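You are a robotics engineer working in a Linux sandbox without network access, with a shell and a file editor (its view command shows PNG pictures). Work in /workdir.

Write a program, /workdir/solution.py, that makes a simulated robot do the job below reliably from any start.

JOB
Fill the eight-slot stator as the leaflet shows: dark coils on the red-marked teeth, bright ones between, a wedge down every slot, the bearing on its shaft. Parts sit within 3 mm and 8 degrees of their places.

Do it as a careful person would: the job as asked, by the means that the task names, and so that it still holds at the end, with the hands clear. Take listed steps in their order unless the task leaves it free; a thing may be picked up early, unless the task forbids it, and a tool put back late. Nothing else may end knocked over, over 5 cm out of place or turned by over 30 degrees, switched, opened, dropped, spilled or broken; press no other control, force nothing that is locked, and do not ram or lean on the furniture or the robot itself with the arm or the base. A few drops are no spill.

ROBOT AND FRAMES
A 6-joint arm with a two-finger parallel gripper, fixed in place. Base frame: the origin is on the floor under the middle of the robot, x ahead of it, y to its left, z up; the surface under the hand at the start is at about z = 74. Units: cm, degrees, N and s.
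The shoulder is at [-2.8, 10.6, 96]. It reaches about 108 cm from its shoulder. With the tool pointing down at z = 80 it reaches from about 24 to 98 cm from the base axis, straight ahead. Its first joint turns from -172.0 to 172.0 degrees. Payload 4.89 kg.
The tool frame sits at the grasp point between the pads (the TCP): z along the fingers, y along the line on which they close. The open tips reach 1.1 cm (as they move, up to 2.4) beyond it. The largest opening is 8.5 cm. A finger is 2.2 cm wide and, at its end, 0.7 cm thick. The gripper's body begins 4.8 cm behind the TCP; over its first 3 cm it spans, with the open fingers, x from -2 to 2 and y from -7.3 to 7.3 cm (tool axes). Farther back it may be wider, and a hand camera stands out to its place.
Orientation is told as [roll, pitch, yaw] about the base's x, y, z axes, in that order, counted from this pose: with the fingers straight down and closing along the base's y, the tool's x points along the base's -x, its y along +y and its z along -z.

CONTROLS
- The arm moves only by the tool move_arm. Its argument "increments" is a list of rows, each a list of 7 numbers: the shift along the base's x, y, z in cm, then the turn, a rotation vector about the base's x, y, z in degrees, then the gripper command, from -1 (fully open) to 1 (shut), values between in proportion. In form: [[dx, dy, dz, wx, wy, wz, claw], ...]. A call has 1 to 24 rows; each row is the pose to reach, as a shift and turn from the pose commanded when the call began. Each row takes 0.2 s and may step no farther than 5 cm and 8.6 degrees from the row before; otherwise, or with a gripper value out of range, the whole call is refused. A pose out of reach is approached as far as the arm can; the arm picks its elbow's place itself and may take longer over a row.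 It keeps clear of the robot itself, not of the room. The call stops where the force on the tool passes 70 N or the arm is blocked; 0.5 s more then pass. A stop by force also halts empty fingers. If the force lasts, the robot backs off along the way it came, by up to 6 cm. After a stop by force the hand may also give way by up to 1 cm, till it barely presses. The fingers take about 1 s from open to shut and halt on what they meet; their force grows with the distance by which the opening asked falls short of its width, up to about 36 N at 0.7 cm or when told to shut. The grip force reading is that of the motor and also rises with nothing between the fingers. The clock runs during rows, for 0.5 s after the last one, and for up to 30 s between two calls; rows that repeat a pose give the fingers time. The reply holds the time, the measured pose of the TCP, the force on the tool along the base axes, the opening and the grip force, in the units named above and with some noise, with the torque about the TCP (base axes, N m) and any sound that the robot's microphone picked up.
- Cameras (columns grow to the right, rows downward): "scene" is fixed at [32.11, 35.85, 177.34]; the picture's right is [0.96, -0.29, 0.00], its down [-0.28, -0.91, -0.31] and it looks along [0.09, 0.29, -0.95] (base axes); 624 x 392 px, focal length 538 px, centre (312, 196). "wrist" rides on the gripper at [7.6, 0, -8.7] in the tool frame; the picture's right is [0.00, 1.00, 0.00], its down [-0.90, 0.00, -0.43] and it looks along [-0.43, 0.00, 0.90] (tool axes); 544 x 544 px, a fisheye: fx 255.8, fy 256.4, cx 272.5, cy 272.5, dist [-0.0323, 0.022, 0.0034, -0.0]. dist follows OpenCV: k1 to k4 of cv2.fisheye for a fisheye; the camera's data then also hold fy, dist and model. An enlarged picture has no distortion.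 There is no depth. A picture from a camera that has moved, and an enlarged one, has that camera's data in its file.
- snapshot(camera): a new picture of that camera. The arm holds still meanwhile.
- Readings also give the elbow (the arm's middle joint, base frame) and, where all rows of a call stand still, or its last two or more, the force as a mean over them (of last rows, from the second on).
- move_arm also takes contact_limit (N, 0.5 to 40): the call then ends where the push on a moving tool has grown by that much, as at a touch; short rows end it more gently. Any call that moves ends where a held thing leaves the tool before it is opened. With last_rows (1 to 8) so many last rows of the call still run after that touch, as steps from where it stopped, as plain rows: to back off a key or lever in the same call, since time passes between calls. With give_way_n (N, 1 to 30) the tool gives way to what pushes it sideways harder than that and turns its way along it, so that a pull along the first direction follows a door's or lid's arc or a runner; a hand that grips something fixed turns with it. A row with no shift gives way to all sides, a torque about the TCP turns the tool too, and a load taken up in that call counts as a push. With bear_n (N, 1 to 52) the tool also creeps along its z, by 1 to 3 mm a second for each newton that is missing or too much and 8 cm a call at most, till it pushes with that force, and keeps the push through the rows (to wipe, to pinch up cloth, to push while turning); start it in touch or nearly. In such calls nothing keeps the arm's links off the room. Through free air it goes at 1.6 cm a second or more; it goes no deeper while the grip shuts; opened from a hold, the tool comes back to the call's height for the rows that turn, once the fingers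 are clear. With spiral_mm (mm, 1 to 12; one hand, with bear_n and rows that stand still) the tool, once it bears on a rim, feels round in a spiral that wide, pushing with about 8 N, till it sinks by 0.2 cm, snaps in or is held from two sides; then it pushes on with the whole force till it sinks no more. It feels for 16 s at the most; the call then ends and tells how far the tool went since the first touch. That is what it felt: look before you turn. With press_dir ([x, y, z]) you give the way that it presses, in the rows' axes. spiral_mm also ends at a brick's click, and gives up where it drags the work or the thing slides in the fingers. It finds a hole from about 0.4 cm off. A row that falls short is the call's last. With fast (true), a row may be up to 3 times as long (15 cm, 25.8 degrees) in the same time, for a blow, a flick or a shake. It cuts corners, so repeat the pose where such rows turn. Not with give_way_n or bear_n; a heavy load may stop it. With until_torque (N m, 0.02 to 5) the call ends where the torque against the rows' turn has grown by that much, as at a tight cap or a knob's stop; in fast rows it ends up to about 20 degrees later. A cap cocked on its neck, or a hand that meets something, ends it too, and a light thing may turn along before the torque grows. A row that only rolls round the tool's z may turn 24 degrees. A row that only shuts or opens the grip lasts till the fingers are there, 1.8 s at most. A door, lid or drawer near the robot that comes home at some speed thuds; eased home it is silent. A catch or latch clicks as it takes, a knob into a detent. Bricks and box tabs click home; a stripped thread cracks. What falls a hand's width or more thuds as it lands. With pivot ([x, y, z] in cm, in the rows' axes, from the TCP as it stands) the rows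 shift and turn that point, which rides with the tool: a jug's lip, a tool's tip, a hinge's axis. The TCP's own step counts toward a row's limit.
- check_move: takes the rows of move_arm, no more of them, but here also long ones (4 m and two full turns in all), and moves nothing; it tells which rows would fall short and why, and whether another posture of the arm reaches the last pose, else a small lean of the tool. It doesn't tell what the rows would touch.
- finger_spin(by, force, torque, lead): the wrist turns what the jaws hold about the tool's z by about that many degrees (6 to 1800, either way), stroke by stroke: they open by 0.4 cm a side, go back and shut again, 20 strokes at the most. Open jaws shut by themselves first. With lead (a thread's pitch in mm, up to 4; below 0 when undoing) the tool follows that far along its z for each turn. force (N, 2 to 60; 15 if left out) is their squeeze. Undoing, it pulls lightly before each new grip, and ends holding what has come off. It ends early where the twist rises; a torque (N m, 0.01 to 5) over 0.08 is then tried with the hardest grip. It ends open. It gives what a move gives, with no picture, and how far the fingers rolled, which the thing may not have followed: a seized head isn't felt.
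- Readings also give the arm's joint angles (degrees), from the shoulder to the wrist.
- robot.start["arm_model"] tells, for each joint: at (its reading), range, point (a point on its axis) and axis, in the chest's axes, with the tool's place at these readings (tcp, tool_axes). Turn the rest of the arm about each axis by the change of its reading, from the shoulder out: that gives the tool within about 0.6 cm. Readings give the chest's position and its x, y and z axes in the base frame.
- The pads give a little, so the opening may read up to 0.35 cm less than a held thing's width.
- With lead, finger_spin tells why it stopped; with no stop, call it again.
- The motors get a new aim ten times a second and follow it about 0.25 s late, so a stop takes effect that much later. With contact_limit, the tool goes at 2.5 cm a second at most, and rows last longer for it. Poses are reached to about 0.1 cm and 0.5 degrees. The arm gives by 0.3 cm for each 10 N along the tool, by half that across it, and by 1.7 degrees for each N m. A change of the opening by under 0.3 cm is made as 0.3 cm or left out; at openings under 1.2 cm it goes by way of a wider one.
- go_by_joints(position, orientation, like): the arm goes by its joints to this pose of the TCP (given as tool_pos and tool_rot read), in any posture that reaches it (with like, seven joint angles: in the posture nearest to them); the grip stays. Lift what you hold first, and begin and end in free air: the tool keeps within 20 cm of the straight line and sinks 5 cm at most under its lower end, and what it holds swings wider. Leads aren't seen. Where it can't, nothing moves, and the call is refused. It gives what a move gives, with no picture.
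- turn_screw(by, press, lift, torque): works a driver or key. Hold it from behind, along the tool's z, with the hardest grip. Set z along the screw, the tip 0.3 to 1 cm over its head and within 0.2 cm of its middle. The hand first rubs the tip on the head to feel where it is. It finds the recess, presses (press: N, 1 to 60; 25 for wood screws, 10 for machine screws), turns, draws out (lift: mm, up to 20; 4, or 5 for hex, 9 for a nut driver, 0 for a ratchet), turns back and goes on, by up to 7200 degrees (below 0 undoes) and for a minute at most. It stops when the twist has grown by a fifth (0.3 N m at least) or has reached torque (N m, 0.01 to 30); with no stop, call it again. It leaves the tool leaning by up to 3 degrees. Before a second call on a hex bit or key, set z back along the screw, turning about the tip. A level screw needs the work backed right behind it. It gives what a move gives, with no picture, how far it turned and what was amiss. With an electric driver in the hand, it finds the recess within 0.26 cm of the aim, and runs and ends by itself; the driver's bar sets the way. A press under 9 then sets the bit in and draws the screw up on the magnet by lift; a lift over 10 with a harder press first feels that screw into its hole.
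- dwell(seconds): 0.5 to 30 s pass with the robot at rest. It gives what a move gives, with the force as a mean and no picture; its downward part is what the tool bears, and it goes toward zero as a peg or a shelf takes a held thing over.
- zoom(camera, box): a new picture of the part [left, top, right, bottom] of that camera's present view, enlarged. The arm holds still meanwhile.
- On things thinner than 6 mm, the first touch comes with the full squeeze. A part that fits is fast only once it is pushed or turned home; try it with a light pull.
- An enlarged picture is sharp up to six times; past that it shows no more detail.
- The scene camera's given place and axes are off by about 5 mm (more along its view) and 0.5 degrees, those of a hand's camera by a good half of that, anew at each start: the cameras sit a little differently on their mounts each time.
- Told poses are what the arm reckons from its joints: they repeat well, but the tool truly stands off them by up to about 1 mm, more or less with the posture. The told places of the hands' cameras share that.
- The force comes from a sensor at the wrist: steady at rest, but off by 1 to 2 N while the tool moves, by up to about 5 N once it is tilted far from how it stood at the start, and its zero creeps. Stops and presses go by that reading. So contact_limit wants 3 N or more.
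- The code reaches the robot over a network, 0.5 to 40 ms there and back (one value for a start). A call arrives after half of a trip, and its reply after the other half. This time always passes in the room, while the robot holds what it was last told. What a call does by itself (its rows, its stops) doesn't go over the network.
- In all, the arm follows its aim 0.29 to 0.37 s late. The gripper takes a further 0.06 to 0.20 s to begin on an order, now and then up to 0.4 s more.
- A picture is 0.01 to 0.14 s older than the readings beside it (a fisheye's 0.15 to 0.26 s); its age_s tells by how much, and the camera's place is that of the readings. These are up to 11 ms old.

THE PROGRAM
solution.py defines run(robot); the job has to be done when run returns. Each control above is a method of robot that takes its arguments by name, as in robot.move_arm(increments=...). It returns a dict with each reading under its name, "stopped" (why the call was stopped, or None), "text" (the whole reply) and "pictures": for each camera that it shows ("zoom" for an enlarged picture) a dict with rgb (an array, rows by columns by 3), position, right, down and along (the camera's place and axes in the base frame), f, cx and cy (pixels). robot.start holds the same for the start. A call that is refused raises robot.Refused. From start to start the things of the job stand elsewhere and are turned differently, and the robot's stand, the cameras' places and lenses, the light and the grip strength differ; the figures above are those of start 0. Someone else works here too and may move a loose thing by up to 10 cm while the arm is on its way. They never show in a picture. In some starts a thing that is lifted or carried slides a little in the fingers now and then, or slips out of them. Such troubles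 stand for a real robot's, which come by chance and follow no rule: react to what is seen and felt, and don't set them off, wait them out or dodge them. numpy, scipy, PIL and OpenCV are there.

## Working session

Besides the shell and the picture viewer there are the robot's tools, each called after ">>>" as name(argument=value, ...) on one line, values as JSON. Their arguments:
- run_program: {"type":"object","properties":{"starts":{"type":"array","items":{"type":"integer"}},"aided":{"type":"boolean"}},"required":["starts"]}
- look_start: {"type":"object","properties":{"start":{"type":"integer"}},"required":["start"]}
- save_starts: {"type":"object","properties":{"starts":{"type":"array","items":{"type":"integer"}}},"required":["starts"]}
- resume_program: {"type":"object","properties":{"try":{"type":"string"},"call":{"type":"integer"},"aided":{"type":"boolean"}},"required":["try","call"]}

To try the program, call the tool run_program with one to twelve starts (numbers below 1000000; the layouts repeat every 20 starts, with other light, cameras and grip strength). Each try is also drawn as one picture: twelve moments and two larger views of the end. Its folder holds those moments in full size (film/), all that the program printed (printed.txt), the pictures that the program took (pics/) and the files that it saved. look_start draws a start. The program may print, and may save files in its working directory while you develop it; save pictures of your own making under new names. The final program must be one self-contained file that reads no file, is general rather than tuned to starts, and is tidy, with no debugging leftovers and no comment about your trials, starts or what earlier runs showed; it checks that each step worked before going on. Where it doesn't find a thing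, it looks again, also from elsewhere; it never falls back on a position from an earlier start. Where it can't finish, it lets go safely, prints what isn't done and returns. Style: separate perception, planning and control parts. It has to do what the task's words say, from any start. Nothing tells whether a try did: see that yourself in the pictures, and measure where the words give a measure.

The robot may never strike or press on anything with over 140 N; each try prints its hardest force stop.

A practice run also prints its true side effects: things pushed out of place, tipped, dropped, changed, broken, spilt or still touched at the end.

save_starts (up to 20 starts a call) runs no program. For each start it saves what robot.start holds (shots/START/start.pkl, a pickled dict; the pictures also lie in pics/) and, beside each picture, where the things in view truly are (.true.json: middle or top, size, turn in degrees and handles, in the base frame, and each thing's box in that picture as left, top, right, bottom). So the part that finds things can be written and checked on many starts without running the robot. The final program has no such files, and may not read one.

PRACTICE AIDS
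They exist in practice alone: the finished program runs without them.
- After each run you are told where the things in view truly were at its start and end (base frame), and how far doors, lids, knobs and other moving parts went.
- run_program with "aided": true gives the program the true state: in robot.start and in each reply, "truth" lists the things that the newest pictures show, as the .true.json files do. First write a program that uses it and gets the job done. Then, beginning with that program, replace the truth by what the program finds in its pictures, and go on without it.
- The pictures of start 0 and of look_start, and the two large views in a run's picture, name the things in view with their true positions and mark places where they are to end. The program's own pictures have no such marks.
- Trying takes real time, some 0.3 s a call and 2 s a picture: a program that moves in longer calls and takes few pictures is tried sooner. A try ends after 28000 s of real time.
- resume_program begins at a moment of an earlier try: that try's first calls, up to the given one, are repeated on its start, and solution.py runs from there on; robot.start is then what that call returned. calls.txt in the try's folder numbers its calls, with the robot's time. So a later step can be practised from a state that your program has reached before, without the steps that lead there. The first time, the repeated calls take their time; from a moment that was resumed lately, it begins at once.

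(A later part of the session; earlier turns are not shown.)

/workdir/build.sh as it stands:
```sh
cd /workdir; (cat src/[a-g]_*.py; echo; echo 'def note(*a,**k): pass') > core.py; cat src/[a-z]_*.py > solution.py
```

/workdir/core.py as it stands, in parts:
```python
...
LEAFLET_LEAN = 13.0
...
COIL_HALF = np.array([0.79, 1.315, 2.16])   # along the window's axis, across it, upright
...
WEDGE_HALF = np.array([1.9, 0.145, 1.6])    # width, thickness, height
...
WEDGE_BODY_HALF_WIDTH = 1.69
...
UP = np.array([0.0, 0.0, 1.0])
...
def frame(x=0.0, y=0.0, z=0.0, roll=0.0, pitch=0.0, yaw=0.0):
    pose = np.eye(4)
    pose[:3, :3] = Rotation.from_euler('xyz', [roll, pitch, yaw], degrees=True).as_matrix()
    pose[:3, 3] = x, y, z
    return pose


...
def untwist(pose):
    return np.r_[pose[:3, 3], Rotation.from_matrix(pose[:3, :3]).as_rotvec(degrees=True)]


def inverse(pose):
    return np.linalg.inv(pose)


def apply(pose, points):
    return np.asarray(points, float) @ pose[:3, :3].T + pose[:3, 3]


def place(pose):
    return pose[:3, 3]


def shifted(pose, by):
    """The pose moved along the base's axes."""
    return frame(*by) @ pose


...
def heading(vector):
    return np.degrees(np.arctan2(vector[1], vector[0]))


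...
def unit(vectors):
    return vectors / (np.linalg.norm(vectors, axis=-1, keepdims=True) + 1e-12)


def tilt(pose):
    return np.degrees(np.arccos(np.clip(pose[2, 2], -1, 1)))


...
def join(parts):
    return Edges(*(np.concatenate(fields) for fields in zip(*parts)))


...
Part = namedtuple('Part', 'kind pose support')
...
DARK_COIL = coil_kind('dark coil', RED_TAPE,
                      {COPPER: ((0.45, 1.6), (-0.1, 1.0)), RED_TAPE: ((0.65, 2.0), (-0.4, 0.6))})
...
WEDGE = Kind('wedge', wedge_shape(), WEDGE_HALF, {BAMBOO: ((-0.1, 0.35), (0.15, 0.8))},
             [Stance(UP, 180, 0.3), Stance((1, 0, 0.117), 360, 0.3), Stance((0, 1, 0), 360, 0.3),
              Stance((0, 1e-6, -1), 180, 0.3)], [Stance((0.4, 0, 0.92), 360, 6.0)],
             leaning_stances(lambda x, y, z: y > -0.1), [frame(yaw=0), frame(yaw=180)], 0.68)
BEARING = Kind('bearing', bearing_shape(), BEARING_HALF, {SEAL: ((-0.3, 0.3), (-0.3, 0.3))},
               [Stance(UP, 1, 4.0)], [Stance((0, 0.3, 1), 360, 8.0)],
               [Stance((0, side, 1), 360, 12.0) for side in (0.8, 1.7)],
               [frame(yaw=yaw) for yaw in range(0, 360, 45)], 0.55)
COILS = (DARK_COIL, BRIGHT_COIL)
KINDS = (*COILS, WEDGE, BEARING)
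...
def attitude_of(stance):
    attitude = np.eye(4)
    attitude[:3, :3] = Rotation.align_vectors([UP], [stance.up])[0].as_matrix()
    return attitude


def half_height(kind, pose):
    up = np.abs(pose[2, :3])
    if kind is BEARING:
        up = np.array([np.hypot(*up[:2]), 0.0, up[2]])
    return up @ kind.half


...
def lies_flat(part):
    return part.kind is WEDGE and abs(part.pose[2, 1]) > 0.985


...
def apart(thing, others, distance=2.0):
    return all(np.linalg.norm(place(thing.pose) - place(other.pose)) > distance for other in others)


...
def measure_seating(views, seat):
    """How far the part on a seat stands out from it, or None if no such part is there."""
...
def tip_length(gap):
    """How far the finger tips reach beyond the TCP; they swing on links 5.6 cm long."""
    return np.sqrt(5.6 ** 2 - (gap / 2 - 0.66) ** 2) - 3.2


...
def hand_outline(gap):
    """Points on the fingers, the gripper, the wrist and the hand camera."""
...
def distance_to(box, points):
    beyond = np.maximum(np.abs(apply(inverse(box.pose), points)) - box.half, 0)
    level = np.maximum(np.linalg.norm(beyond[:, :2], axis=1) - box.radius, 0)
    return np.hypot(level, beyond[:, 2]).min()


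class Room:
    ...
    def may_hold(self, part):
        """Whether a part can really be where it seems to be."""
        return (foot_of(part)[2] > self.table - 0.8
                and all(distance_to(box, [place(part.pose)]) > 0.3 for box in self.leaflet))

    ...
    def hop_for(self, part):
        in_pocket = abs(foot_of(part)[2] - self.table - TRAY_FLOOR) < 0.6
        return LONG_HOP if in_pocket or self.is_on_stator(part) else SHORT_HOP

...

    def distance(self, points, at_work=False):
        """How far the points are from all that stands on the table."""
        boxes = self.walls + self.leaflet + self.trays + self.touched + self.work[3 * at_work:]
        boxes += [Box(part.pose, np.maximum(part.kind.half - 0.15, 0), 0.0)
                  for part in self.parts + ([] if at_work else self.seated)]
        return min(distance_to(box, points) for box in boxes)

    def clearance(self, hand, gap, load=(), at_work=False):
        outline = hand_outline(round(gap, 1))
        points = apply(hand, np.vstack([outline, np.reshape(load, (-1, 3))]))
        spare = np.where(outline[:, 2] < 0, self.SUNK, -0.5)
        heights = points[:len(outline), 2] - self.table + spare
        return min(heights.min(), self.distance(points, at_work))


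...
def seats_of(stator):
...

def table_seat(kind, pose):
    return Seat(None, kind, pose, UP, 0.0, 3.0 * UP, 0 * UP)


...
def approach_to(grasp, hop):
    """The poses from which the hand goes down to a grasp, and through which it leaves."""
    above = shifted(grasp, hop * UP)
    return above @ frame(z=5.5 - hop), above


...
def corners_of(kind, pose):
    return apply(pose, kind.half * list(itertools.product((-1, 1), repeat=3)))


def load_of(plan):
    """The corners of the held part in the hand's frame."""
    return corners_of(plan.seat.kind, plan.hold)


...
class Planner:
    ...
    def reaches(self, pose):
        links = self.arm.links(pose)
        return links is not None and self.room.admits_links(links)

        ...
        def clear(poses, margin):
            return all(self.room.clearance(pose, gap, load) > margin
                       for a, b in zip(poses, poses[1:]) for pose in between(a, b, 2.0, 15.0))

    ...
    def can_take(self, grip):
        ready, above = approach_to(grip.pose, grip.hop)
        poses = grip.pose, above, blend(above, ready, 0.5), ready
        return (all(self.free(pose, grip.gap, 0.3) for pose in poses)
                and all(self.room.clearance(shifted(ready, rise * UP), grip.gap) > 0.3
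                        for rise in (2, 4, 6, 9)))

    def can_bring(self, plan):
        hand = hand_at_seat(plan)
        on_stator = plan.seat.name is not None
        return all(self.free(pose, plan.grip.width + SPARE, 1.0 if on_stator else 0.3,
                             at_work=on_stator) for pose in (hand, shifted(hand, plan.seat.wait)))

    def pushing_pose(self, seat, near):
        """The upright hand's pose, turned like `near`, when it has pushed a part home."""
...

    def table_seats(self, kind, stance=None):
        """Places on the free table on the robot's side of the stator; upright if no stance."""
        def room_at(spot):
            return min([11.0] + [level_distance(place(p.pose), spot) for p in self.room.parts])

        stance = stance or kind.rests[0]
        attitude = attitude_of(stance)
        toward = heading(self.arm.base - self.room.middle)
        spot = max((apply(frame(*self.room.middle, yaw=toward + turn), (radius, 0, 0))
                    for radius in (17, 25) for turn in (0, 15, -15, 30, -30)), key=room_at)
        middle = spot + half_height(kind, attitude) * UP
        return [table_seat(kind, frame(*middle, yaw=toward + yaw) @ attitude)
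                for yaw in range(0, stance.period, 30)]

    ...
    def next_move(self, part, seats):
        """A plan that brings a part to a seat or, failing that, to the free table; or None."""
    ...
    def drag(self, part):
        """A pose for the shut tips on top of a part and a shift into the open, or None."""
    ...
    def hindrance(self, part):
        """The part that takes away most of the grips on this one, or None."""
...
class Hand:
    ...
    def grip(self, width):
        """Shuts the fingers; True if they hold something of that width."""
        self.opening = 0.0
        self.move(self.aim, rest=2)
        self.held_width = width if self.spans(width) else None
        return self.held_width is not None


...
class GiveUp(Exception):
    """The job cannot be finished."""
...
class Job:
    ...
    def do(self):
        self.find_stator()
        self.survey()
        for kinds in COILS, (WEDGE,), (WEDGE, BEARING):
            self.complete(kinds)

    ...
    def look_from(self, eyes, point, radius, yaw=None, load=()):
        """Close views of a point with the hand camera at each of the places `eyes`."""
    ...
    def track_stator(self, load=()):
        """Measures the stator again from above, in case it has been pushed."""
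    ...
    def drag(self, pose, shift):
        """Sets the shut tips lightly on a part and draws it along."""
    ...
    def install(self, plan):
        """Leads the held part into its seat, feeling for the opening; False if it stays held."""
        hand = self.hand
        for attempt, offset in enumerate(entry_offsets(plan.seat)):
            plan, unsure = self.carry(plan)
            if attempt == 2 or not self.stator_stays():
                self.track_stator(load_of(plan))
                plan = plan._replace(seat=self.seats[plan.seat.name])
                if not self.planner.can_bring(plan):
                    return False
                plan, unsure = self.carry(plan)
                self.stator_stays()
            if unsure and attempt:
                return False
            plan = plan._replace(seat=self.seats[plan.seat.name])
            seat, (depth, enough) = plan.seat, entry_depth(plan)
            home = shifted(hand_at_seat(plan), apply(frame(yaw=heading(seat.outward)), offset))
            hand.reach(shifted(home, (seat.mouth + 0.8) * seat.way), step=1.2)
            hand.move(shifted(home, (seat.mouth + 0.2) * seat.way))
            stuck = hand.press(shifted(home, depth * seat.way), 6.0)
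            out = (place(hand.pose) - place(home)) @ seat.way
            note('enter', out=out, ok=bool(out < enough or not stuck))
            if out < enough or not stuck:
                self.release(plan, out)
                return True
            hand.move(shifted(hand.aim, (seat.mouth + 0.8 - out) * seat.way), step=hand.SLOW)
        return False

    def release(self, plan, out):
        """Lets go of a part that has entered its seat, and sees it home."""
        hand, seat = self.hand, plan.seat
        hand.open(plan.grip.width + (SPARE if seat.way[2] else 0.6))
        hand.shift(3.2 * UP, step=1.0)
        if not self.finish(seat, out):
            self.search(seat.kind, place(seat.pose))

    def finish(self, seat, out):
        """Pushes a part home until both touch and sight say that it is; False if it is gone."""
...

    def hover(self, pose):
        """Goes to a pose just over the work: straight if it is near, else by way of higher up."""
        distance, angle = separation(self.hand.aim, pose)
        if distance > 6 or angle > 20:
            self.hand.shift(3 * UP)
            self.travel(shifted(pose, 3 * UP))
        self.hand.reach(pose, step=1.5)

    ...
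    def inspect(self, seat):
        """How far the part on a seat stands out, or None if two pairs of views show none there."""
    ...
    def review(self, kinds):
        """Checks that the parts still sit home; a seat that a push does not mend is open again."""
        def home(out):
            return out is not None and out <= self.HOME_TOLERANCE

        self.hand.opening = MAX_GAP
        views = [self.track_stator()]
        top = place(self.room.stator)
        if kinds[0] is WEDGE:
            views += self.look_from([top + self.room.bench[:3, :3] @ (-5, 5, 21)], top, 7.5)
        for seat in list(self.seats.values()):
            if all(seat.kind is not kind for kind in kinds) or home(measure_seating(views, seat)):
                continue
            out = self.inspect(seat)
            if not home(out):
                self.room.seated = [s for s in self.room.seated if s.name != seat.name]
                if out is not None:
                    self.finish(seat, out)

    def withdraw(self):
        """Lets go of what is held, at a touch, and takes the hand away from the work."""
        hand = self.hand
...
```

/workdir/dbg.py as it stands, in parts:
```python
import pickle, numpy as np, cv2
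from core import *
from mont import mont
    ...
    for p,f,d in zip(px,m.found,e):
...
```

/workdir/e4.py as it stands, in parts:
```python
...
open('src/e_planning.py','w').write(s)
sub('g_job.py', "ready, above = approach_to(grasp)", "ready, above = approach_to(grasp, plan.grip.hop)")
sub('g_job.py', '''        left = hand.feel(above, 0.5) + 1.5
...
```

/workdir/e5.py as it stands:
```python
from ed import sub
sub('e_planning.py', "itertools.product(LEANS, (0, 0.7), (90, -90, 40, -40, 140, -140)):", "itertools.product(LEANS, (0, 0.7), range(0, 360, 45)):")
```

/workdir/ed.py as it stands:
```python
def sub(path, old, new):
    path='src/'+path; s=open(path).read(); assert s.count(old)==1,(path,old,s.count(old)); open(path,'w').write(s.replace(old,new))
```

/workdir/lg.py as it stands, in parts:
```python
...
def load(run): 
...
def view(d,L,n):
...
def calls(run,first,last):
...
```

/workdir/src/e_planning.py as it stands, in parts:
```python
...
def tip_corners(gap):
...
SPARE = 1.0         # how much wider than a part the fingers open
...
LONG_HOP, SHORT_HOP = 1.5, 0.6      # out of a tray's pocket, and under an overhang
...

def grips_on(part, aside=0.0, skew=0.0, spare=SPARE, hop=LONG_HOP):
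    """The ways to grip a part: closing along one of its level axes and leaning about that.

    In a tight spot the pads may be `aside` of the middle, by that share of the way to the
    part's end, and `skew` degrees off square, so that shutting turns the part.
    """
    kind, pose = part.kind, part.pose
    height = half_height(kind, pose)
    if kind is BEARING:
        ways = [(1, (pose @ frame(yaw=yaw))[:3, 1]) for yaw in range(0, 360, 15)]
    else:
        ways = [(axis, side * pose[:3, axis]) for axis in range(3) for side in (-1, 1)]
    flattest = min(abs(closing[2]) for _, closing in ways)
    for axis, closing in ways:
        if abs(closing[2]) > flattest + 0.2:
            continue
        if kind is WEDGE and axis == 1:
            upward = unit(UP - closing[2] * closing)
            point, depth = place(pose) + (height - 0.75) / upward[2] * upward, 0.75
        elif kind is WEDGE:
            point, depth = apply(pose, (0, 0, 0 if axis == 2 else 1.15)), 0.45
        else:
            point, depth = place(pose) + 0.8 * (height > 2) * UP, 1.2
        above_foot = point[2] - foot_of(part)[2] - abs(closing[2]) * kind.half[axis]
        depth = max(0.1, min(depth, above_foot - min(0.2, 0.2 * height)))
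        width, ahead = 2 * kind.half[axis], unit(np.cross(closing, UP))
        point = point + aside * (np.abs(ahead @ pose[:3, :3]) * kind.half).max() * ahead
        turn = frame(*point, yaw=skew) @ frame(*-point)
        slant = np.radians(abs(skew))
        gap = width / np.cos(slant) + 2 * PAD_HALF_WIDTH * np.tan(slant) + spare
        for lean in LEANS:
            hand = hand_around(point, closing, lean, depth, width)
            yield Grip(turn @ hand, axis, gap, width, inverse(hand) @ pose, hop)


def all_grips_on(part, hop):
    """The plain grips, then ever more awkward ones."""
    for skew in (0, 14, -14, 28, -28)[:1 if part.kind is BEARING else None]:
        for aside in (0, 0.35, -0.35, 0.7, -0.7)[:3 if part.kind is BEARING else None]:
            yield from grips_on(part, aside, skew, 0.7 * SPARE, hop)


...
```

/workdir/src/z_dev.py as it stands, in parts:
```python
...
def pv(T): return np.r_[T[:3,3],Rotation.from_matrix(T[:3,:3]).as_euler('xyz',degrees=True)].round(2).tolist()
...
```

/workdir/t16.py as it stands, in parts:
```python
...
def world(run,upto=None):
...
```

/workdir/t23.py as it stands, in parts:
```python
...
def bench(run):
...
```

```bash
cd /workdir; cat t16.py | head -30; cat > t44.py <<'E'
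# parts at the leaflet's foot (leaning on it or lying before it), and leaning on trays
from t16 import *
import time,sys
rng=np.random.default_rng(int(sys.argv[1])); res=collections.defaultdict(list); T=[]
def corners(p): return corners_of(p.kind,p.pose)
for run in sys.argv[2:]:
    P,parts,L=world(run); room=P.room; seats=seats_of(room.stator)
    foot=[e for e in L if e['tag']=='survey'][0]['leaflet'][0]; face=foot@frame(pitch=LEAFLET_LEAN)
    for kind,mode in [(WEDGE,'lean')]*5+[(WEDGE,'flat')]*3+[(DARK_COIL,'rest')]*2+[(BEARING,'rest'),(BEARING,'lean')]:
        room.seated=[s for s in seats if s.kind in COILS][:4 if kind is DARK_COIL else 8]
        if mode=='lean' and kind is WEDGE: att=frame(pitch=rng.uniform(18,60))@frame(yaw=90)@frame(pitch=rng.choice([0,90,180]))
        elif mode=='lean': att=frame(pitch=-rng.uniform(40,72))
        else: att=frame(yaw=rng.uniform(0,360))@attitude_of(kind.rests[2 if kind is WEDGE else rng.choice([1,1,2]) if kind is DARK_COIL else 0])
        v=rng.uniform(-20,20)
        pose=foot@frame(0,v,half_height(kind,att))@att
        gap=apply(inverse(face),corners(Part(kind,pose,1)))[:,0].max()/np.cos(np.radians(13))
        pose=shifted(pose,-(gap+(0 if mode=='lean' else rng.uniform(0,0.5)))*foot[:3,0]); part=Part(kind,pose,1)
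        room.parts=[p for p in parts if (kind is DARK_COIL or p.kind in (WEDGE,BEARING)[kind is BEARING:]) and not (kind is BEARING and p.kind is BEARING)]
        if not apart(part,room.parts,4.0): continue
        t=time.time(); ss=[s for s in seats if s.kind is kind][-2:]
        plan=P.next_move(part,ss); how='-'
        if plan: how='g%d'%plan.grip.axis
        elif P.drag(part): how='d'
        elif P.hindrance(part): how='h'
        res[kind.name,mode].append(how); T.append(time.time()-t)
        if how in'-h': print(run[-8:],how,kind.name,mode,pv(inverse(room.bench)@part.pose).round(1),room.may_hold(part),f'{time.time()-t:.0f}s',flush=True)
for k,v in res.items(): print(k,' '.join(v))
print(np.percentile(T,[50,90,100]))
E
(timeout 550 python t44.py 1 026_start107 026_start106 > a.out 2>&1 & timeout 550 python t44.py 2 026_start113 026_start103 > b.out 2>&1; wait); cat a.out b.out
```

```text
from lg import *
import collections
def world(run,upto=None):
    d,L=load(run); s=tape(run)[0][2]
    e=[e for e in L if e['tag']=='stator'][-1]; S=e['pose']
    arm=Arm(s); out=arm.bearing_of(S)
    bench=frame(*(place(S)-STATOR_HEIGHT*UP),yaw=out+(heading(S[:,0])-out+45)%90-45)
    room=Room(S,bench); sv=[e for e in L if e['tag']=='survey'][0]
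    if sv['leaflet']: room.add_leaflet(*sv['leaflet'])
    K={k.name:k for k in KINDS}
    parts=[Part(K[n],p,s_) for n,p,s_ in sv['parts']]
    room.add_tray([p for p in parts if 'coil' in p.kind.name]); room.add_tray([p for p in parts if p.kind is WEDGE])
    return Planner(arm,room,place(e['mount'])),parts,L
if __name__=='__main__':
    P,parts,L=world('020_start13'); room=P.room
    room.parts=[p for p in parts if 'coil' not in p.kind.name]
    e=[e for e in L if e['tag']=='examine' and e['call']==459][0]
    part=Part(BRIGHT_COIL,e['found'][0][0],1)
    print(pv(inverse(room.bench)@part.pose), pv(inverse(room.bench)@room.leaflet[0].pose))
    for g in grips_on(part):
        ready,above=approach_to(g.pose); gap=g.width+SPARE
        ps=g.pose,above,ready
        if g.axis==1 or abs(tilt(g.pose))<1: print(g.axis,pv(inverse(room.bench)@g.pose).round(0),[round(room.clearance(p,gap),2) for p in ps],[P.arm.links(p) is not None for p in ps],P.reaches(g.pose))
start107 - wedge lean [20.9 -2.4  1.4 35.8  0.  90.7] True 6s
start106 - wedge lean [ 20.1  -9.8   1.6 160.3   0.  -94.4] True 7s
start106 - wedge lean [ 20.7  -2.5   1.8  90.   69.4 175.6] True 7s
start106 - wedge lean [ 18.5 -17.7   1.1  53.8   0.   85.6] True 7s
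('wedge', 'lean') g0 g0 - g0 g0 g2 - - - g2
('wedge', 'flat') g0 g2 d g2 g0 d
('dark coil', 'rest') g1 g2 g1 d
('bearing', 'rest') g1 g1
('bearing', 'lean') d g1
[2.195 7.028 9.874]
start113 - wedge lean [18.5 12.5  1.5 29.   0.  94.1] True 7s
start113 - wedge lean [19.3  4.   1.5 21.9  0.  94.1] True 7s
start113 - wedge lean [18.9  6.3  1.5 29.5  0.  94.1] True 7s
start113 - wedge lean [19.2 -2.7  1.3 41.6  0.  94.1] True 7s
start113 - bearing lean [ 18.   13.9   1.8  -0.  -61.8   4.1] True 3s
start103 - wedge lean [ 20.5  11.1   1.6  90.   53.6 176.9] True 7s
start103 - wedge lean [19.5 -4.6  1.3 43.8  0.  86.9] True 8s
('wedge', 'lean') - - g0 - - g2 g0 - - g0
('wedge', 'flat') g2 g2 g2 g2 g2 g2
('dark coil', 'rest') g1 g1 g2 g2
('bearing', 'rest') g1 g1
('bearing', 'lean') - d
[3.179 7.047 8.358]
```

```bash
cd /workdir; python - <<'E'
from ed import sub
sub('e_planning.py','''def grips_on(part, aside=0.0, skew=0.0, spare=SPARE, hop=LONG_HOP):''','''def grips_on(part, aside=0.0, skew=0.0, low=0.0, spare=SPARE, hop=LONG_HOP):''')
sub('e_planning.py','''    part's end, and `skew` degrees off square, so that shutting turns the part.
''','''    part's end, and `skew` degrees off square, so that shutting turns the part. A wedge that
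    leans on something may be taken by its edges, `low` cm under its middle.
''')
sub('e_planning.py','''        if kind is WEDGE and axis == 1:
            upward = unit(UP - closing[2] * closing)
            point, depth = place(pose) + (height - 0.75) / upward[2] * upward, 0.75
        elif kind is WEDGE:
''','''        width, ahead = 2 * kind.half[axis], unit(np.cross(closing, UP))
        if kind is WEDGE and axis == 1:
            upward = unit(UP - closing[2] * closing)
            point, depth = place(pose) + (height - 0.75) / upward[2] * upward, 0.75
        elif kind is WEDGE and low:
            along = pose[:3, 2 - axis]
            point, depth = place(pose) - np.sign(along[2]) * low * along, 0.45
            width = width if axis else WEDGE_HALF[0] + WEDGE_BODY_HALF_WIDTH
        elif kind is WEDGE:
''')
sub('e_planning.py','''        width, ahead = 2 * kind.half[axis], unit(np.cross(closing, UP))
        point = point + aside''','''        point = point + aside''')
sub('e_planning.py','''            yield from grips_on(part, aside, skew, 0.7 * SPARE, hop)
''','''            yield from grips_on(part, aside, skew, 0.0, 0.7 * SPARE, hop)
    if part.kind is WEDGE:
        for low in (0.3, 0.6, 0.9):
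            yield from grips_on(part, 0.0, 0.0, low, SPARE, hop)
''')
E
sh build.sh; (timeout 550 python t44.py 1 026_start107 026_start106 > a.out 2>&1 & timeout 550 python t44.py 2 026_start113 026_start103 > b.out 2>&1; wait); cat a.out b.out
```

```text
start107 - wedge lean [20.9 -2.4  1.4 35.8  0.  90.7] True 12s
start106 - wedge lean [ 20.1  -9.8   1.6 160.3   0.  -94.4] True 12s
start106 - wedge lean [ 20.7  -2.5   1.8  90.   69.4 175.6] True 13s
('wedge', 'lean') g0 g0 - g0 g0 g2 - - g0 g2
('wedge', 'flat') g0 g2 g0 g2 g0 g0
('dark coil', 'rest') g1 g2 g1 d
('bearing', 'rest') g1 g1
('bearing', 'lean') d g1
[ 3.806 12.409 16.09 ]
start113 - wedge lean [18.5 12.5  1.5 29.   0.  94.1] True 12s
start113 - wedge lean [19.3  4.   1.5 21.9  0.  94.1] True 11s
start113 - wedge lean [18.9  6.3  1.5 29.5  0.  94.1] True 9s
start113 - wedge lean [19.2 -2.7  1.3 41.6  0.  94.1] True 9s
start113 - bearing lean [ 18.   13.9   1.8  -0.  -61.8   4.1] True 5s
start103 - wedge lean [ 20.5  11.1   1.6  90.   53.6 176.9] True 10s
start103 - wedge lean [19.5 -4.6  1.3 43.8  0.  86.9] True 13s
('wedge', 'lean') - - g0 - - g2 g0 - - g0
('wedge', 'flat') g2 g2 g2 g2 g2 g2
('dark coil', 'rest') g1 g1 g2 g2
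('bearing', 'rest') g1 g1
('bearing', 'lean') - d
[ 5.411 11.034 12.566]
```

```bash
cd /workdir; cat > t45.py <<'E'
from t16 import *
P,parts,L=world('026_start107'); room=P.room; seats=seats_of(room.stator)
room.seated=[s for s in seats if s.kind is not BEARING]; room.parts=[p for p in parts if p.kind is BEARING]
e=[e for e in L if e['tag']=='examine' and e['call']==634][0]; part=Part(WEDGE,e['found'][0][0],1)
B=inverse(room.bench); print(pv(B@part.pose),pv(B@room.parts[0].pose), distance_to(room.leaflet[0],corners_of(WEDGE,part.pose)), apply(inverse(room.leaflet[0].pose),corners_of(WEDGE,part.pose))[:,0].max()+12)
def why(pose,gap):
    o=hand_outline(round(gap,1)); pts=apply(pose,o)
    d={'leaf':distance_to(room.leaflet[0],pts),'work':min(distance_to(b,pts) for b in room.work),'tray':min(distance_to(b,pts) for b in room.trays),'all':room.clearance(pose,gap)}
    return ' '.join(f'{k}{v:.2f}' for k,v in d.items())+(' R' if P.reaches(pose) else ' -')
for low in (0.0,0.6):
  for g in grips_on(part,0,0,low,SPARE,room.hop_for(part)):
    if (B@g.pose)[0,2]<0.01 and (B@g.pose)[0,0]*1>-2:
        ready,above=approach_to(g.pose,g.hop); print(low,g.axis,round(tilt(g.pose)),'cam',np.sign(-g.pose[2,0]).round(),'|',why(g.pose,g.gap),'|',why(ready,g.gap),P.can_take(g))
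E
python t45.py
```

```text
[21.054 -6.199  1.242 39.775 -0.047 90.372] [ 14.813  -6.374   0.392  -0.549   2.269 -45.304] 0.0 0.27108463614423783
0.0 0 0 cam 0.0 | leaf0.00 work11.10 tray12.54 all0.00 - | leaf0.00 work13.61 tray13.88 all0.00 - False
0.0 0 8 cam 1.0 | leaf0.00 work9.71 tray12.06 all0.00 - | leaf0.00 work11.67 tray13.29 all0.00 - False
0.0 0 16 cam 1.0 | leaf0.00 work8.62 tray11.28 all0.00 - | leaf0.00 work9.87 tray12.92 all0.00 - False
0.0 0 24 cam 1.0 | leaf0.00 work7.31 tray10.11 all0.00 - | leaf0.75 work8.02 tray12.38 all0.75 - False
0.0 0 30 cam 1.0 | leaf0.00 work6.10 tray9.19 all0.00 - | leaf2.17 work6.55 tray11.67 all2.17 - False
0.0 0 38 cam 1.0 | leaf0.00 work4.35 tray7.95 all0.00 - | leaf2.73 work4.62 tray10.46 all2.73 - False
0.0 0 46 cam 1.0 | leaf0.00 work2.32 tray6.72 all0.00 - | leaf3.26 work2.69 tray9.06 all2.35 - False
0.0 0 54 cam 1.0 | leaf0.00 work0.25 tray5.57 all0.00 - | leaf3.72 work0.69 tray7.38 all0.35 - False
0.0 0 62 cam 1.0 | leaf0.00 work0.00 tray4.44 all0.00 - | leaf4.09 work0.00 tray5.65 all0.00 - False
0.0 0 69 cam 1.0 | leaf0.00 work0.00 tray3.41 all0.00 - | leaf4.28 work0.00 tray4.30 all0.00 - False
0.0 0 0 cam 0.0 | leaf0.00 work6.73 tray11.50 all0.00 R | leaf0.00 work10.47 tray13.88 all0.00 - False
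0.0 0 8 cam -1.0 | leaf0.00 work5.08 tray9.99 all0.00 R | leaf0.27 work8.30 tray13.29 all0.27 R False
0.0 0 16 cam -1.0 | leaf0.00 work4.01 tray8.53 all0.00 R | leaf1.31 work6.20 tray12.92 all1.31 R False
0.0 0 24 cam -1.0 | leaf0.00 work2.73 tray7.08 all0.00 R | leaf1.76 work4.01 tray11.54 all1.76 R False
0.0 0 30 cam -1.0 | leaf0.00 work1.49 tray6.05 all0.00 R | leaf2.17 work2.30 tray10.11 all1.91 R False
0.0 0 38 cam -1.0 | leaf0.00 work0.61 tray4.90 all0.00 - | leaf2.73 work0.16 tray8.14 all0.16 R False
0.0 0 46 cam -1.0 | leaf0.00 work1.46 tray4.25 all0.00 - | leaf3.26 work0.00 tray6.24 all0.00 R False
0.0 0 54 cam -1.0 | leaf0.00 work0.25 tray4.18 all0.00 - | leaf3.72 work0.00 tray4.73 all0.00 - False
0.0 0 62 cam -1.0 | leaf0.00 work0.00 tray4.17 all-1.87 - | leaf4.09 work0.00 tray4.17 all0.00 - False
0.0 0 69 cam -1.0 | leaf0.00 work0.00 tray3.41 all-3.46 - | leaf4.28 work0.00 tray4.14 all-1.10 - False
0.6 0 0 cam 0.0 | leaf0.00 work9.76 tray11.18 all0.00 - | leaf0.00 work11.95 tray12.41 all0.00 - False
0.6 0 8 cam 1.0 | leaf0.00 work8.42 tray10.54 all0.00 - | leaf0.00 work10.00 tray11.82 all0.00 - False
0.6 0 16 cam 1.0 | leaf0.00 work7.23 tray9.72 all0.00 - | leaf0.00 work8.20 tray11.42 all0.00 - False
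0.6 0 24 cam 1.0 | leaf0.00 work5.84 tray8.56 all0.00 - | leaf1.55 work6.35 tray10.76 all1.55 - False
0.6 0 30 cam 1.0 | leaf0.00 work4.57 tray7.64 all0.00 - | leaf2.95 work4.91 tray9.98 all2.95 - False
0.6 0 38 cam 1.0 | leaf0.00 work2.71 tray6.41 all0.00 - | leaf3.51 work3.06 tray8.75 all2.96 - False
0.6 0 46 cam 1.0 | leaf0.00 work0.93 tray5.27 all0.00 - | leaf4.04 work1.13 tray7.35 all0.79 - False
0.6 0 54 cam 1.0 | leaf0.00 work0.00 tray4.31 all0.00 - | leaf4.50 work0.00 tray5.93 all0.00 - False
0.6 0 62 cam 1.0 | leaf0.00 work0.00 tray3.23 all0.00 - | leaf4.87 work0.00 tray4.30 all0.00 - False
0.6 0 69 cam 1.0 | leaf0.08 work0.00 tray2.46 all-0.72 - | leaf5.06 work0.00 tray2.87 all0.00 - False
0.6 0 0 cam 0.0 | leaf0.00 work5.23 tray10.04 all0.00 R | leaf0.00 work8.78 tray12.41 all0.00 R False
0.6 0 8 cam -1.0 | leaf0.00 work3.74 tray8.66 all0.00 R | leaf1.06 work6.64 tray11.82 all1.06 R False
0.6 0 16 cam -1.0 | leaf0.00 work2.60 tray7.33 all0.00 R | leaf2.09 work4.58 tray11.42 all2.09 R False
0.6 0 24 cam -1.0 | leaf0.00 work1.34 tray6.04 all0.00 R | leaf2.54 work2.43 tray10.31 all1.78 R False
0.6 0 30 cam -1.0 | leaf0.00 work0.35 tray5.17 all0.00 - | leaf2.95 work0.78 tray8.91 all0.73 R False
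0.6 0 38 cam -1.0 | leaf0.00 work0.57 tray4.36 all0.00 - | leaf3.51 work0.00 tray7.03 all0.00 R False
0.6 0 46 cam -1.0 | leaf0.00 work0.77 tray4.19 all0.00 - | leaf4.04 work0.00 tray5.32 all0.00 R False
0.6 0 54 cam -1.0 | leaf0.00 work0.00 tray4.16 all-1.33 - | leaf4.50 work0.00 tray4.25 all0.00 - False
0.6 0 62 cam -1.0 | leaf0.00 work0.00 tray3.23 all-3.20 - | leaf4.87 work0.00 tray4.14 all-0.30 - False
0.6 0 69 cam -1.0 | leaf0.08 work0.00 tray2.46 all-4.79 - | leaf5.06 work0.00 tray2.87 all-2.44 - False
```

```bash
cd /workdir; python - <<'E'
from ed import sub
sub('e_planning.py','''    if part.kind is WEDGE:
        for low in (0.3, 0.6, 0.9):
            yield from grips_on(part, 0.0, 0.0, low, SPARE, hop)
''','''    if part.kind is WEDGE and not lies_flat(part):
        for aside, low in itertools.product((0, 0.35, -0.35, 0.7, -0.7), (0.6, 1.1)):
            yield from grips_on(part, aside, 0, low, SPARE, hop)
''')
sub('e_planning.py','''        point = point + aside * (np.abs(ahead @ pose[:3, :3]) * kind.half).max() * ahead
''','''        extent = max((np.abs(ahead @ pose[:3, :3]) * kind.half).max(), 1.4 * bool(low))
        point = point + aside * extent * ahead
''')
sub('e_planning.py','''            yield from grips_on(part, aside, skew, 0.0, 0.7 * SPARE, hop)''','''            yield from grips_on(part, aside, skew, 0, 0.7 * SPARE, hop)''')
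E
sh build.sh; cat >> t45.py <<'E'
import time;t=time.time()
plan=P.next_move(part,[s for s in seats if s.kind is WEDGE][:1]); print(plan and (pv(B@plan.grip.pose),plan.grip.axis,pv(plan.hold),pv(B@plan.seat.pose)),time.time()-t)
if plan: print(apply(B@plan.grip.pose,tip_corners(plan.grip.width)))
E
python t45.py | tail -6;  (timeout 550 python t44.py 1 026_start107 026_start106 > a.out 2>&1 & timeout 550 python t44.py 2 026_start113 026_start103 > b.out 2>&1; wait); cat a.out b.out | grep -v -e "coil'" -e "'bearing"
```

```text
0.6 0 69 cam -1.0 | leaf0.08 work0.00 tray2.46 all-4.79 - | leaf5.06 work0.00 tray2.87 all-2.44 - False
(array([ 19.361,  -6.212,   2.865,   0.052, -24.   ,   0.351]), 0, array([ 0.887, -0.   , -2.171, 63.775,  0.   , 90.   ]), array([ -16.272,   -4.923,    0.145,   90.   ,    0.   , -163.168])) 3.000335216522217
[[19.297 -8.005  0.33 ]
 [19.274 -4.415  0.333]
 [21.307 -7.993  1.224]
 [21.283 -4.403  1.227]]
start106 - wedge lean [ 20.1  -9.8   1.6 160.3   0.  -94.4] True 8s
start106 - wedge lean [ 20.7  -2.5   1.8  90.   69.4 175.6] True 9s
('wedge', 'lean') g0 g0 g0 g0 g0 g2 - - g0 g2
('wedge', 'flat') g0 g2 d g2 g0 d
[2.642 7.418 9.448]
start113 - wedge lean [18.5 12.5  1.5 29.   0.  94.1] True 8s
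start113 - wedge lean [19.3  4.   1.5 21.9  0.  94.1] True 8s
start113 - wedge lean [18.9  6.3  1.5 29.5  0.  94.1] True 8s
start113 - bearing lean [ 18.   13.9   1.8  -0.  -61.8   4.1] True 3s
('wedge', 'lean') - - g0 - g0 g2 g0 g2 g0 g0
('wedge', 'flat') g2 g2 g2 g2 g2 g2
[3.165 6.98  8.201]
```

```bash
cd /workdir; python - <<'E'
from ed import sub
sub('g_job.py','''        for kinds in COILS, (WEDGE,), (WEDGE, BEARING):
''','''        for kinds in COILS, (*COILS, WEDGE), KINDS:
''')
sub('g_job.py','''        views = [self.track_stator()]
        top = place(self.room.stator)
        if kinds[0] is WEDGE:
            views += self.look_from([top + self.room.bench[:3, :3] @ (-5, 5, 21)], top, 7.5)
        for seat in list(self.seats.values()):
            if all(seat.kind is not kind for kind in kinds) or home(measure_seating(views, seat)):
                continue
            out = self.inspect(seat)
            if not home(out):
                self.room.seated = [s for s in self.room.seated if s.name != seat.name]
                if out is not None:
                    self.finish(seat, out)
''','''        views = [self.track_stator()]
        top = place(self.room.stator)
        if WEDGE in kinds:
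            views += self.look_from([top + self.room.bench[:3, :3] @ (-5, 5, 21)], top, 7.5)
        for seat in [seat for seat in self.seats.values() if seat.kind in kinds]:
            if home(measure_seating(views[:1] if seat.kind in COILS else views, seat)):
                continue
            out = self.inspect(seat)
            if self.room.is_fenced(seat):
                self.draw_in(seat, out)
            elif not home(out):
                self.room.seated = [s for s in self.room.seated if s.name != seat.name]
                if out is not None:
                    self.finish(seat, out)
''')
sub('g_job.py','''    def hover(self, pose):''','''    def draw_in(self, seat, out):
        """Draws home, by its top, a coil that a wedge keeps the finger tips from pushing."""
        for _ in range(3):
            if out is None or out <= self.HOME_TOLERANCE:
                return
            self.drag(self.planner.drawing_pose(seat, self.hand.aim), -(out + 0.15) * seat.way)
            out = self.inspect(seat)
        if out is not None and out > 2 * self.HOME_TOLERANCE:
            raise GiveUp(f'the {seat.kind.name} on {seat.name} does not go home')

    def hover(self, pose):''')
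sub('g_job.py','''                self.track_stator(load_of(plan))
                plan = plan._replace(seat=self.seats[plan.seat.name])
                if not self.planner.can_bring(plan):
                    return False
''','''                view = self.track_stator(load_of(plan))
                plan = plan._replace(seat=self.seats[plan.seat.name])
                if not self.planner.can_bring(plan) or self.is_obstructed(plan.seat, view):
                    return False
''')
sub('g_job.py','''    def release(self, plan, out):''','''    def is_obstructed(self, seat, view):
        """Whether a coil stands so far out that a wedge cannot pass it."""
        outs = (measure_seating([view], coil) for coil in self.room.seated if fences(seat, coil))
        return any(out is not None and out > 2 * self.HOME_TOLERANCE for out in outs)

    def release(self, plan, out):''')
sub('e_planning.py','''def table_seat(kind, pose):''','''def fences(slot, tooth):
    """Whether these are the seats of a wedge and of a coil that it holds in."""
    return slot.kind is WEDGE and tooth.kind in COILS and not apart(slot, [tooth], 3.0)


def table_seat(kind, pose):''')
sub('e_planning.py','''    def distance(self, points, at_work=False):''','''    def is_fenced(self, seat):
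        return any(fences(slot, seat) for slot in self.seated)

    def distance(self, points, at_work=False):''')
sub('e_planning.py','''    def table_seats(self, kind, stance=None):''','''    def drawing_pose(self, seat, near):
        """The upright hand's pose with the shut tips on top of a coil, inside the wedges."""
        tcp = place(seat.pose) - 0.1 * seat.way + (COIL_HALF[2] + tip_length(0.0)) * UP
        return frame(*tcp, yaw=heading(self.pushing_pose(seat, near)[:, 0]))

    def table_seats(self, kind, stance=None):''')
E
sh build.sh; cat > t46.py <<'E'
from lg import *
import core,glob
S=[]
core.note=lambda tag,**k: S.append(k['s'])
for d in sorted(glob.glob('runs/026_*')):
    d,L=load(d); c=[e for e in L if e['tag']=='refit'][-1]['call']
    seats={e['seat']:e['at'] for e in L if e['tag']=='seating' and 'coil' in e['kind']}
    w=[e for e in L if e['tag']=='seating' and e['seat']=='slot 1'][-1]['at']
    st=w@inverse([s for s in seats_of(np.eye(4)) if s.name=='slot 1'][0].pose)
    if [e for e in L if e['tag']=='seating' and e['seat']=='slot 1'][-1]['call']<c: continue
    S.clear(); v=view(d,L,c)
    o=[measure_seating([v],s) for s in seats_of(st) if s.kind in COILS]
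    print(d[-8:],[None if x is None else round(float(x),2) for x in o],round(min(S),2))
E
python t46.py
```

```text
start100 [0.01, 0.02, 0.02, 0.0, 0.0, 0.01, 0.02, 0.01] 0.86
start103 [-0.0, 0.02, -0.0, 0.0, 0.01, 0.01, 0.02, -0.0] 0.75
start104 [0.0, 0.03, 0.02, 0.02, 0.0, -0.0, 0.01, 0.02] 0.9
start106 [-0.01, 0.03, 0.06, 0.03, 0.02, 0.02, 0.02, 0.07] 0.68
start107 [-0.02, -0.02, -0.03, 0.01, 0.01, 0.04, 0.03, 0.01] 0.77
start109 [0.01, 0.07, 0.02, -0.0, 0.02, 0.01, 0.03, 0.07] 0.9
start112 [-0.03, 0.01, -0.0, 0.0, 0.0, 0.01, -0.0, 0.04] 0.75
start113 [0.19, 0.07, 0.22, -0.0, 0.02, 0.01, 0.13, 0.03] 0.88
start116 [0.01, 0.06, 0.02, -0.0, 0.0, -0.01, 0.04, 0.03] 0.85
start118 [-0.01, 0.03, 0.0, 0.01, 0.01, 0.0, 0.01, 0.01] 0.8
start119 [-0.01, 0.03, 0.02, 0.02, 0.0, 0.01, 0.01, 0.01] 0.78
```

```bash
cd /workdir; cat > t47.py <<'E'
from lg import *
import core,glob,sys
for run in sys.argv[1:]:
    d,L=load(run); c0=[e for e in L if e['tag']=='seating' and 'coil' in e['kind']]
    first=[e for e in L if e['tag']=='refit'][0]['call']
    st=[e for e in L if e['tag']=='stator'][-1]['pose']
    for e in L:
        if e['tag'] in('stays','refit') and e['off'] is not None:
            if e.get('seen',e.get('s'))>0.35: st=st@e['off']
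            if e['call']>=first:
                v=view(d,L,e['call']); o=[measure_seating([v],s) for s in seats_of(st) if s.kind in COILS]
                print(run[-8:],e['call'],e['tag'],untwist(e['off'])[[0,1,5]].round(2),' '.join('  -  ' if x is None else f'{x:5.2f}' for x in o))
E
python t47.py 026_start113 026_start101
```

```text
start113 85 refit [-0.03  0.05 -0.11]  0.03   -     -     -     -     -     -     -  
start113 88 stays [-0.05  0.21 -0.15]   -     -     -     -     -     -     -     -  
start113 133 stays [ 0.17  0.03 -0.01]   -     -     -     -     -     -     -     -  
start113 194 stays [-0.13 -0.07  1.14]   -     -     -     -     -     -     -     -  
start113 237 stays [ 0.1  -0.03  1.24]  0.00   -   -0.02   -   -0.02   -   -0.02   -  
start113 282 stays [-0.08 -0.08 -0.05] -0.01  0.00 -0.02   -   -0.02   -   -0.04   -  
start113 329 stays [ 0.13  0.23 -0.04]   -     -     -     -     -     -   -0.36   -  
start113 388 stays [-0.16  0.21  1.64] -0.28   -     -     -     -     -     -     -  
start113 390 refit [0.02 0.07 1.69]  0.03  0.02  0.00  0.00 -0.00   -    0.01  0.02
start113 393 stays [-0.18  0.14 -0.11] -0.22   -     -     -     -     -     -     -  
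start113 425 refit [ 0.02 -0.01  1.42]  0.02  0.01 -0.01 -0.01 -0.01 -0.00  0.00  0.00
start113 438 stays [ 0.11  0.01 -0.07]   -    0.03  0.05  0.01 -0.04 -0.08   -   -0.06
start113 484 stays [-0.24 -0.03  0.04]   -   -0.02   -   -0.02  0.00  0.00  0.04  0.06
start113 530 stays [ 0.23  0.12 -0.12] -0.04   -    0.02  0.02 -0.00 -0.04 -0.06   -  
start113 577 stays [-0.24  0.01 -1.67]  0.17  0.04  0.36  0.04  0.24  0.13  0.21  0.06
start113 623 stays [0.2  0.04 0.01]  0.17  0.06  0.38  0.06   -    0.05   -   -0.05
start113 670 stays [-0.23 -0.03 -0.  ]  0.17  0.03  0.35 -0.02   -    0.13  0.19  0.01
start113 716 stays [ 0.15  0.11 -0.02]  0.09  0.01   -    0.03  0.06  0.07  0.16 -0.05
start113 762 stays [-0.14 -0.2  -0.01]  0.21  0.04  0.17   -   -0.03   -    0.17  0.03
start113 798 refit [0.13 0.06 0.05]  0.20  0.08  0.21  0.00  0.03  0.01  0.12  0.02
start113 817 stays [-0.05  0.11 -0.08]   -     -    0.22  0.01  0.05  0.03  0.14 -0.01
start113 849 refit [ 0.05 -0.12  0.07]  0.19  0.07  0.22 -0.00  0.02  0.01  0.13  0.03
start101 402 refit [0.01 0.11 0.27] -0.02 -0.00 -0.01  0.01  0.00 -0.00 -0.00  0.01
start101 415 stays [ 0.01 -0.04 -0.06]  0.04   -   -0.04   -   -0.05 -0.02  0.00  0.04
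start101 461 stays [0.01 0.03 0.  ]  0.04  0.03  0.01 -0.02 -0.05   -   -0.05 -0.01
start101 507 stays [-0.01  0.01  0.09]  0.04  0.04   -   -0.04   -   -0.05 -0.03  0.01
start101 552 stays [-0.02 -0.06 -0.04]  0.01   -   -0.01  0.05  0.08  0.86  1.01   -  
start101 560 stays [-0.   -0.   -0.05]  0.00   -   -0.01  0.05  0.08  0.88  0.99   -  
start101 570 refit [0.02 0.02 0.17]  0.05  0.05  0.01  0.06  0.07  0.81  0.99  0.30
start101 573 stays [ 0.   -0.   -0.09]  0.03  0.00  0.01  0.06  0.08  0.87  1.01   -  
start101 581 stays [-0.02 -0.01 -0.01]  0.00   -   -0.01  0.05  0.08  0.86  1.01   -  
start101 589 stays [ 0.01  0.01 -0.02]  0.01 -0.00 -0.00  0.06  0.08  0.86  1.00   -  
start101 597 stays [-0.   -0.01  0.03]  0.02   -   -0.01  0.05  0.08  0.86  1.01   -  
start101 610 stays [ 0.02  0.01 -3.31]  0.02 -0.00 -0.02  0.05  0.07  0.85  1.00 -0.02
start101 626 refit [0.   0.03 0.03]  0.05  0.05  0.01  0.06  0.07  0.81  0.95  0.30
```

```bash
cd /workdir; python ev.py 026_start113 529 578 | grep -v -e holdfit | cut -c1-150; python -c "
from lg import *
calls('026_start113',531,577)" | awk '{ $3="";$4="";$5="";$6="";$7="";$8="";$9=""; print}' | cut -c1-120
```

```text
529 held [-0.19 -0.08  0.06  0.08  0.95 -0.09] False
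530 stays [ 0.23  0.12 -0.    0.    0.   -0.12] 0.5700163469251794
540 press {'against': 2.0, 'aside': 0.0, 'left': 0.02}
540 enter {'out': 1.5, 'ok': True}
552 press {'against': -0.1, 'aside': 0.0, 'left': 0.08}
558 press {'against': 5.7, 'aside': 0.0, 'left': 0.55}
558 felt {'out': 0.05, 'met': True}
563 seating slot 2 [-0.24  0.05 -0.37 -1.94  0.11 -1.95] 0.76
568 examine wedge was [ 50.   58.6  76.7  -0.   -0.  135.7] found [(array([ 49.8,  58.3,  76.8,   0. ,   0.1, 135.7]), np.float64(1.0))]
568 plan (array([ 49.8,  58.3,  79.3,   0. ,   0. , 135.7]), 1, 'slot 7', array([44.9, 69.2, 85.3,  0. , -0.1, 72.4]))
572 grip {'ok': True, 'left': 0.0}
576 held [-0.04  0.09 -0.01  0.04 -0.56  0.01] False
577 stays [-0.24  0.01  0.    0.    0.   -1.67] 0.5244439737684453
531 3        -> [37.07, 75.55, 89.0] [0.2, 1.3, 27.3] F [0.44, 0.58, -0.24] g 0.27
532 1        -> [37.15, 75.56, 88.48] [-0.2, 0.9, 27.8] F [0.4, 0.6, -0.1] g 0.27
533 1        -> [37.19, 75.57, 88.25] [-0.2, 0.9, 27.8] F [0.0, 0.7, -0.1] g 0.27
534 1        -> [37.17, 75.57, 88.06] [-0.2, 0.9, 27.8] F [0.3, 0.5, -0.3] g 0.27
535 1        -> [37.18, 75.56, 87.79] [-0.2, 0.9, 27.8] F [0.2, 0.7, -0.1] g 0.27
536 1        -> [37.19, 75.57, 87.58] [-0.2, 0.9, 27.8] F [0.2, 0.8, -0.1] g 0.27
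537 1        -> [37.17, 75.54, 87.36] [-0.2, 0.9, 27.8] F [0.4, 0.9, -0.3] g 0.27
538 1        -> [37.18, 75.57, 87.15] [-0.2, 0.9, 27.8] F [0.5, 0.8, 0.0] g 0.27
539 1        -> [37.18, 75.59, 86.96] [-0.2, 0.9, 27.8] F [0.2, 0.6, -0.2] g 0.27
540 1        -> [37.17, 75.53, 86.73] [-0.2, 1.0, 27.8] F [0.0, 0.2, 1.9] g 0.27
541 2        -> [37.15, 75.54, 86.76] [-0.2, 1.0, 27.8] F [-0.28, 0.94, 0.97] g 1.29
542 4        -> [37.24, 75.58, 89.9] [-0.2, 0.9, 27.8] F [0.0, 0.9, -0.4] g 1.29
543 3        -> [37.29, 75.74, 89.96] [0.0, 0.0, 27.3] F [0.44, 0.7, -0.26] g 0.0
544 4        -> [37.28, 75.72, 88.69] [0.0, 0.0, 27.3] F [0.4, 0.8, 0.2] g 0.0
545 1        -> [37.26, 75.64, 88.49] [0.0, 0.0, 27.3] F [0.5, 0.9, -0.2] g 0.0
546 1        -> [37.25, 75.63, 88.27] [0.0, 0.0, 27.3] F [0.2, 1.0, 0.3] g 0.0
547 1        -> [37.26, 75.67, 88.09] [0.0, 0.0, 27.3] F [0.4, 0.6, -0.1] g 0.0
548 1        -> [37.23, 75.65, 87.85] [0.0, 0.0, 27.3] F [0.2, 0.7, 0.4] g 0.0
549 1        -> [37.25, 75.64, 87.76] [0.0, 0.0, 27.3] F [0.3, 0.4, 0.0] g 0.0
550 1        -> [37.24, 75.66, 87.54] [0.0, 0.0, 27.3] F [0.2, 0.6, -0.1] g 0.0
551 1        -> [37.24, 75.65, 87.35] [0.0, 0.0, 27.3] F [0.2, 0.8, 0.2] g 0.0
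552 1        -> [37.24, 75.66, 87.15] [0.0, 0.0, 27.3] F [0.4, 0.4, 0.1] g 0.0
553 1        -> [37.23, 75.66, 87.03] [0.0, 0.0, 27.3] F [0.2, 0.8, 0.2] g 0.0
554 1        -> [37.22, 75.64, 86.93] [0.0, 0.0, 27.3] F [0.1, 0.3, 0.2] g 0.0
555 1        -> [37.23, 75.66, 86.84] [0.0, 0.0, 27.3] F [0.7, 0.5, 0.3] g 0.0
556 1        -> [37.22, 75.65, 86.84] [0.0, 0.0, 27.3] F [0.0, 0.3, 2.2] g 0.0
557 1        -> [37.22, 75.64, 86.83] [0.0, -0.1, 27.3] F [-0.2, 0.3, 4.3] g 0.0
558 1        -> [37.22, 75.64, 86.82] [0.1, -0.1, 27.3] F [-0.2, -0.4, 5.8] g 0.0
559 5        -> [37.23, 75.72, 91.15] [0.1, -0.1, 27.3] F [0.0, 1.0, -0.3] g 0.0
560 12        -> [45.44, 72.49, 93.3] [-0.1, -0.3, -32.6] F [0.54, 1.02, -0.12] g 6.04
561 zoom       
562 4        -> [38.66, 76.84, 93.13] [0.2, 0.2, -32.6] F [-0.16, 1.09, -0.37] g 6.04
563 zoom       
564 21        -> [43.01, 58.46, 93.18] [-0.1, -0.4, 107.8] F [0.5, 0.6, -0.5] g 1.33
565 8        -> [43.88, 54.83, 87.09] [-0.2, 0.0, 135.9] F [0.2, 0.82, -0.51] g 1.33
566 zoom       
567 4        -> [49.95, 58.66, 84.61] [-0.1, 0.0, 135.4] F [0.64, 0.87, -0.03] g 1.33
568 zoom       
569 3        -> [49.78, 58.38, 84.82] [-0.1, 0.0, 135.9] F [-0.01, 0.79, -0.28] g 1.33
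570 9        -> [49.79, 58.28, 80.83] [-0.1, 0.0, 135.9] F [-0.1, 1.1, 0.2] g 1.33
571 7        -> [49.83, 58.32, 79.32] [-0.1, 0.0, 135.9] F [0.0, 0.8, 0.2] g 1.33
572 3        -> [49.85, 58.33, 79.33] [-0.1, 0.0, 135.8] F [0.69, 1.44, 0.38] g 0.27
573 3        -> [49.77, 58.26, 80.75] [0.3, -0.1, 135.7] F [0.1, 1.0, -0.2] g 0.27
574 2        -> [49.82, 58.25, 84.79] [0.3, -0.1, 135.7] F [0.3, 1.0, -0.2] g 0.27
575 14        -> [44.89, 69.13, 90.06] [0.4, -0.1, 72.6] F [0.05, 0.56, -0.24] g 0.27
576 zoom       
577 zoom       
```

```bash
cd /workdir; echo '{"try":"026_start101","call":552}' > resume.json; ls hook.py; sh build.sh
```

```text
ls: cannot access 'hook.py': No such file or directory
```

>>> resume_program(try="026_start101", call=552)

```text
start 101: the program ran to its end; ended at 1367 s after 406 calls; force stops 0; side effects: none; picture: runs/027_start101/film.png
truly, at the start (base frame, cm): dark running coil middle [13.1, 88.0, 77.4], turned 45.0 degrees; broad bamboo wedge middle [46.3, 54.8, 76.8], turned 45.0 degrees; bright starting coil middle [18.0, 93.0, 77.4], turned 45.0 degrees; broad bamboo wedge middle [49.9, 51.3, 76.8], turned 45.0 degrees; dark running coil middle [21.6, 89.4, 77.4], turned 45.0 degrees; broad bamboo wedge middle [53.4, 47.7, 76.8], turned 45.0 degrees; bright starting coil middle [16.6, 84.5, 77.4], turned 45.0 degrees; broad bamboo wedge middle [56.9, 44.2, 76.8], turned 45.0 degrees; dark running coil middle [20.2, 81.0, 77.4], turned 45.0 degrees; broad bamboo wedge middle [51.3, 59.8, 76.8], turned 45.0 degrees; bright starting coil middle [25.1, 85.9, 77.4], turned 45.0 degrees; broad bamboo wedge middle [54.8, 56.2, 76.8], turned 45.0 degrees; dark running coil middle [28.6, 82.4, 77.4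], turned 45.0 degrees; broad bamboo wedge middle [58.3, 52.7, 76.8], turned 45.0 degrees; bright starting coil middle [23.7, 77.4, 77.4], turned 45.0 degrees; broad bamboo wedge middle [61.9, 49.1, 76.8], turned 45.0 degrees
truly, at the end (base frame, cm): dark running coil middle [33.0, 70.1, 82.1], turned -44.0 degrees; broad bamboo wedge middle [41.1, 65.2, 82.8], turned -21.0 degrees; bright starting coil middle [36.1, 62.9, 82.1], turned 91.0 degrees; broad bamboo wedge middle [33.8, 72.2, 82.8], turned 115.0 degrees; dark running coil middle [39.1, 64.3, 82.1], turned -44.0 degrees; broad bamboo wedge middle [38.0, 72.3, 82.8], turned 69.0 degrees; bright starting coil middle [40.2, 67.4, 82.1], turned 1.0 degrees; broad bamboo wedge middle [41.0, 69.5, 82.8], turned 24.0 degrees; dark running coil middle [38.9, 70.3, 82.1], turned 47.0 degrees; broad bamboo wedge middle [38.3, 62.2, 82.8], turned 114.0 degrees; bright starting coil middle [31.8, 67.1, 82.1], turned 1.0 degrees; broad bamboo wedge middle [30.9, 69.2, 82.8], turned -21.0 degrees; dark running coil middle [33.1, 64.2, 82.1], turned 46.0 degrees; broad bamboo wedge middle [34.1, 62.1, 82.8], turned 69.0 degrees; bright starting coil middle [35.9, 71.4, 82.1], turned 91.0 degrees; broad bamboo wedge middle [31.1, 65.0, 82.8], turned 24.0 degrees
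The stator is filled.
real 854 [(172, 'lost'), (759, 'lost'), (780, 'held'), (871, 'held')]
```

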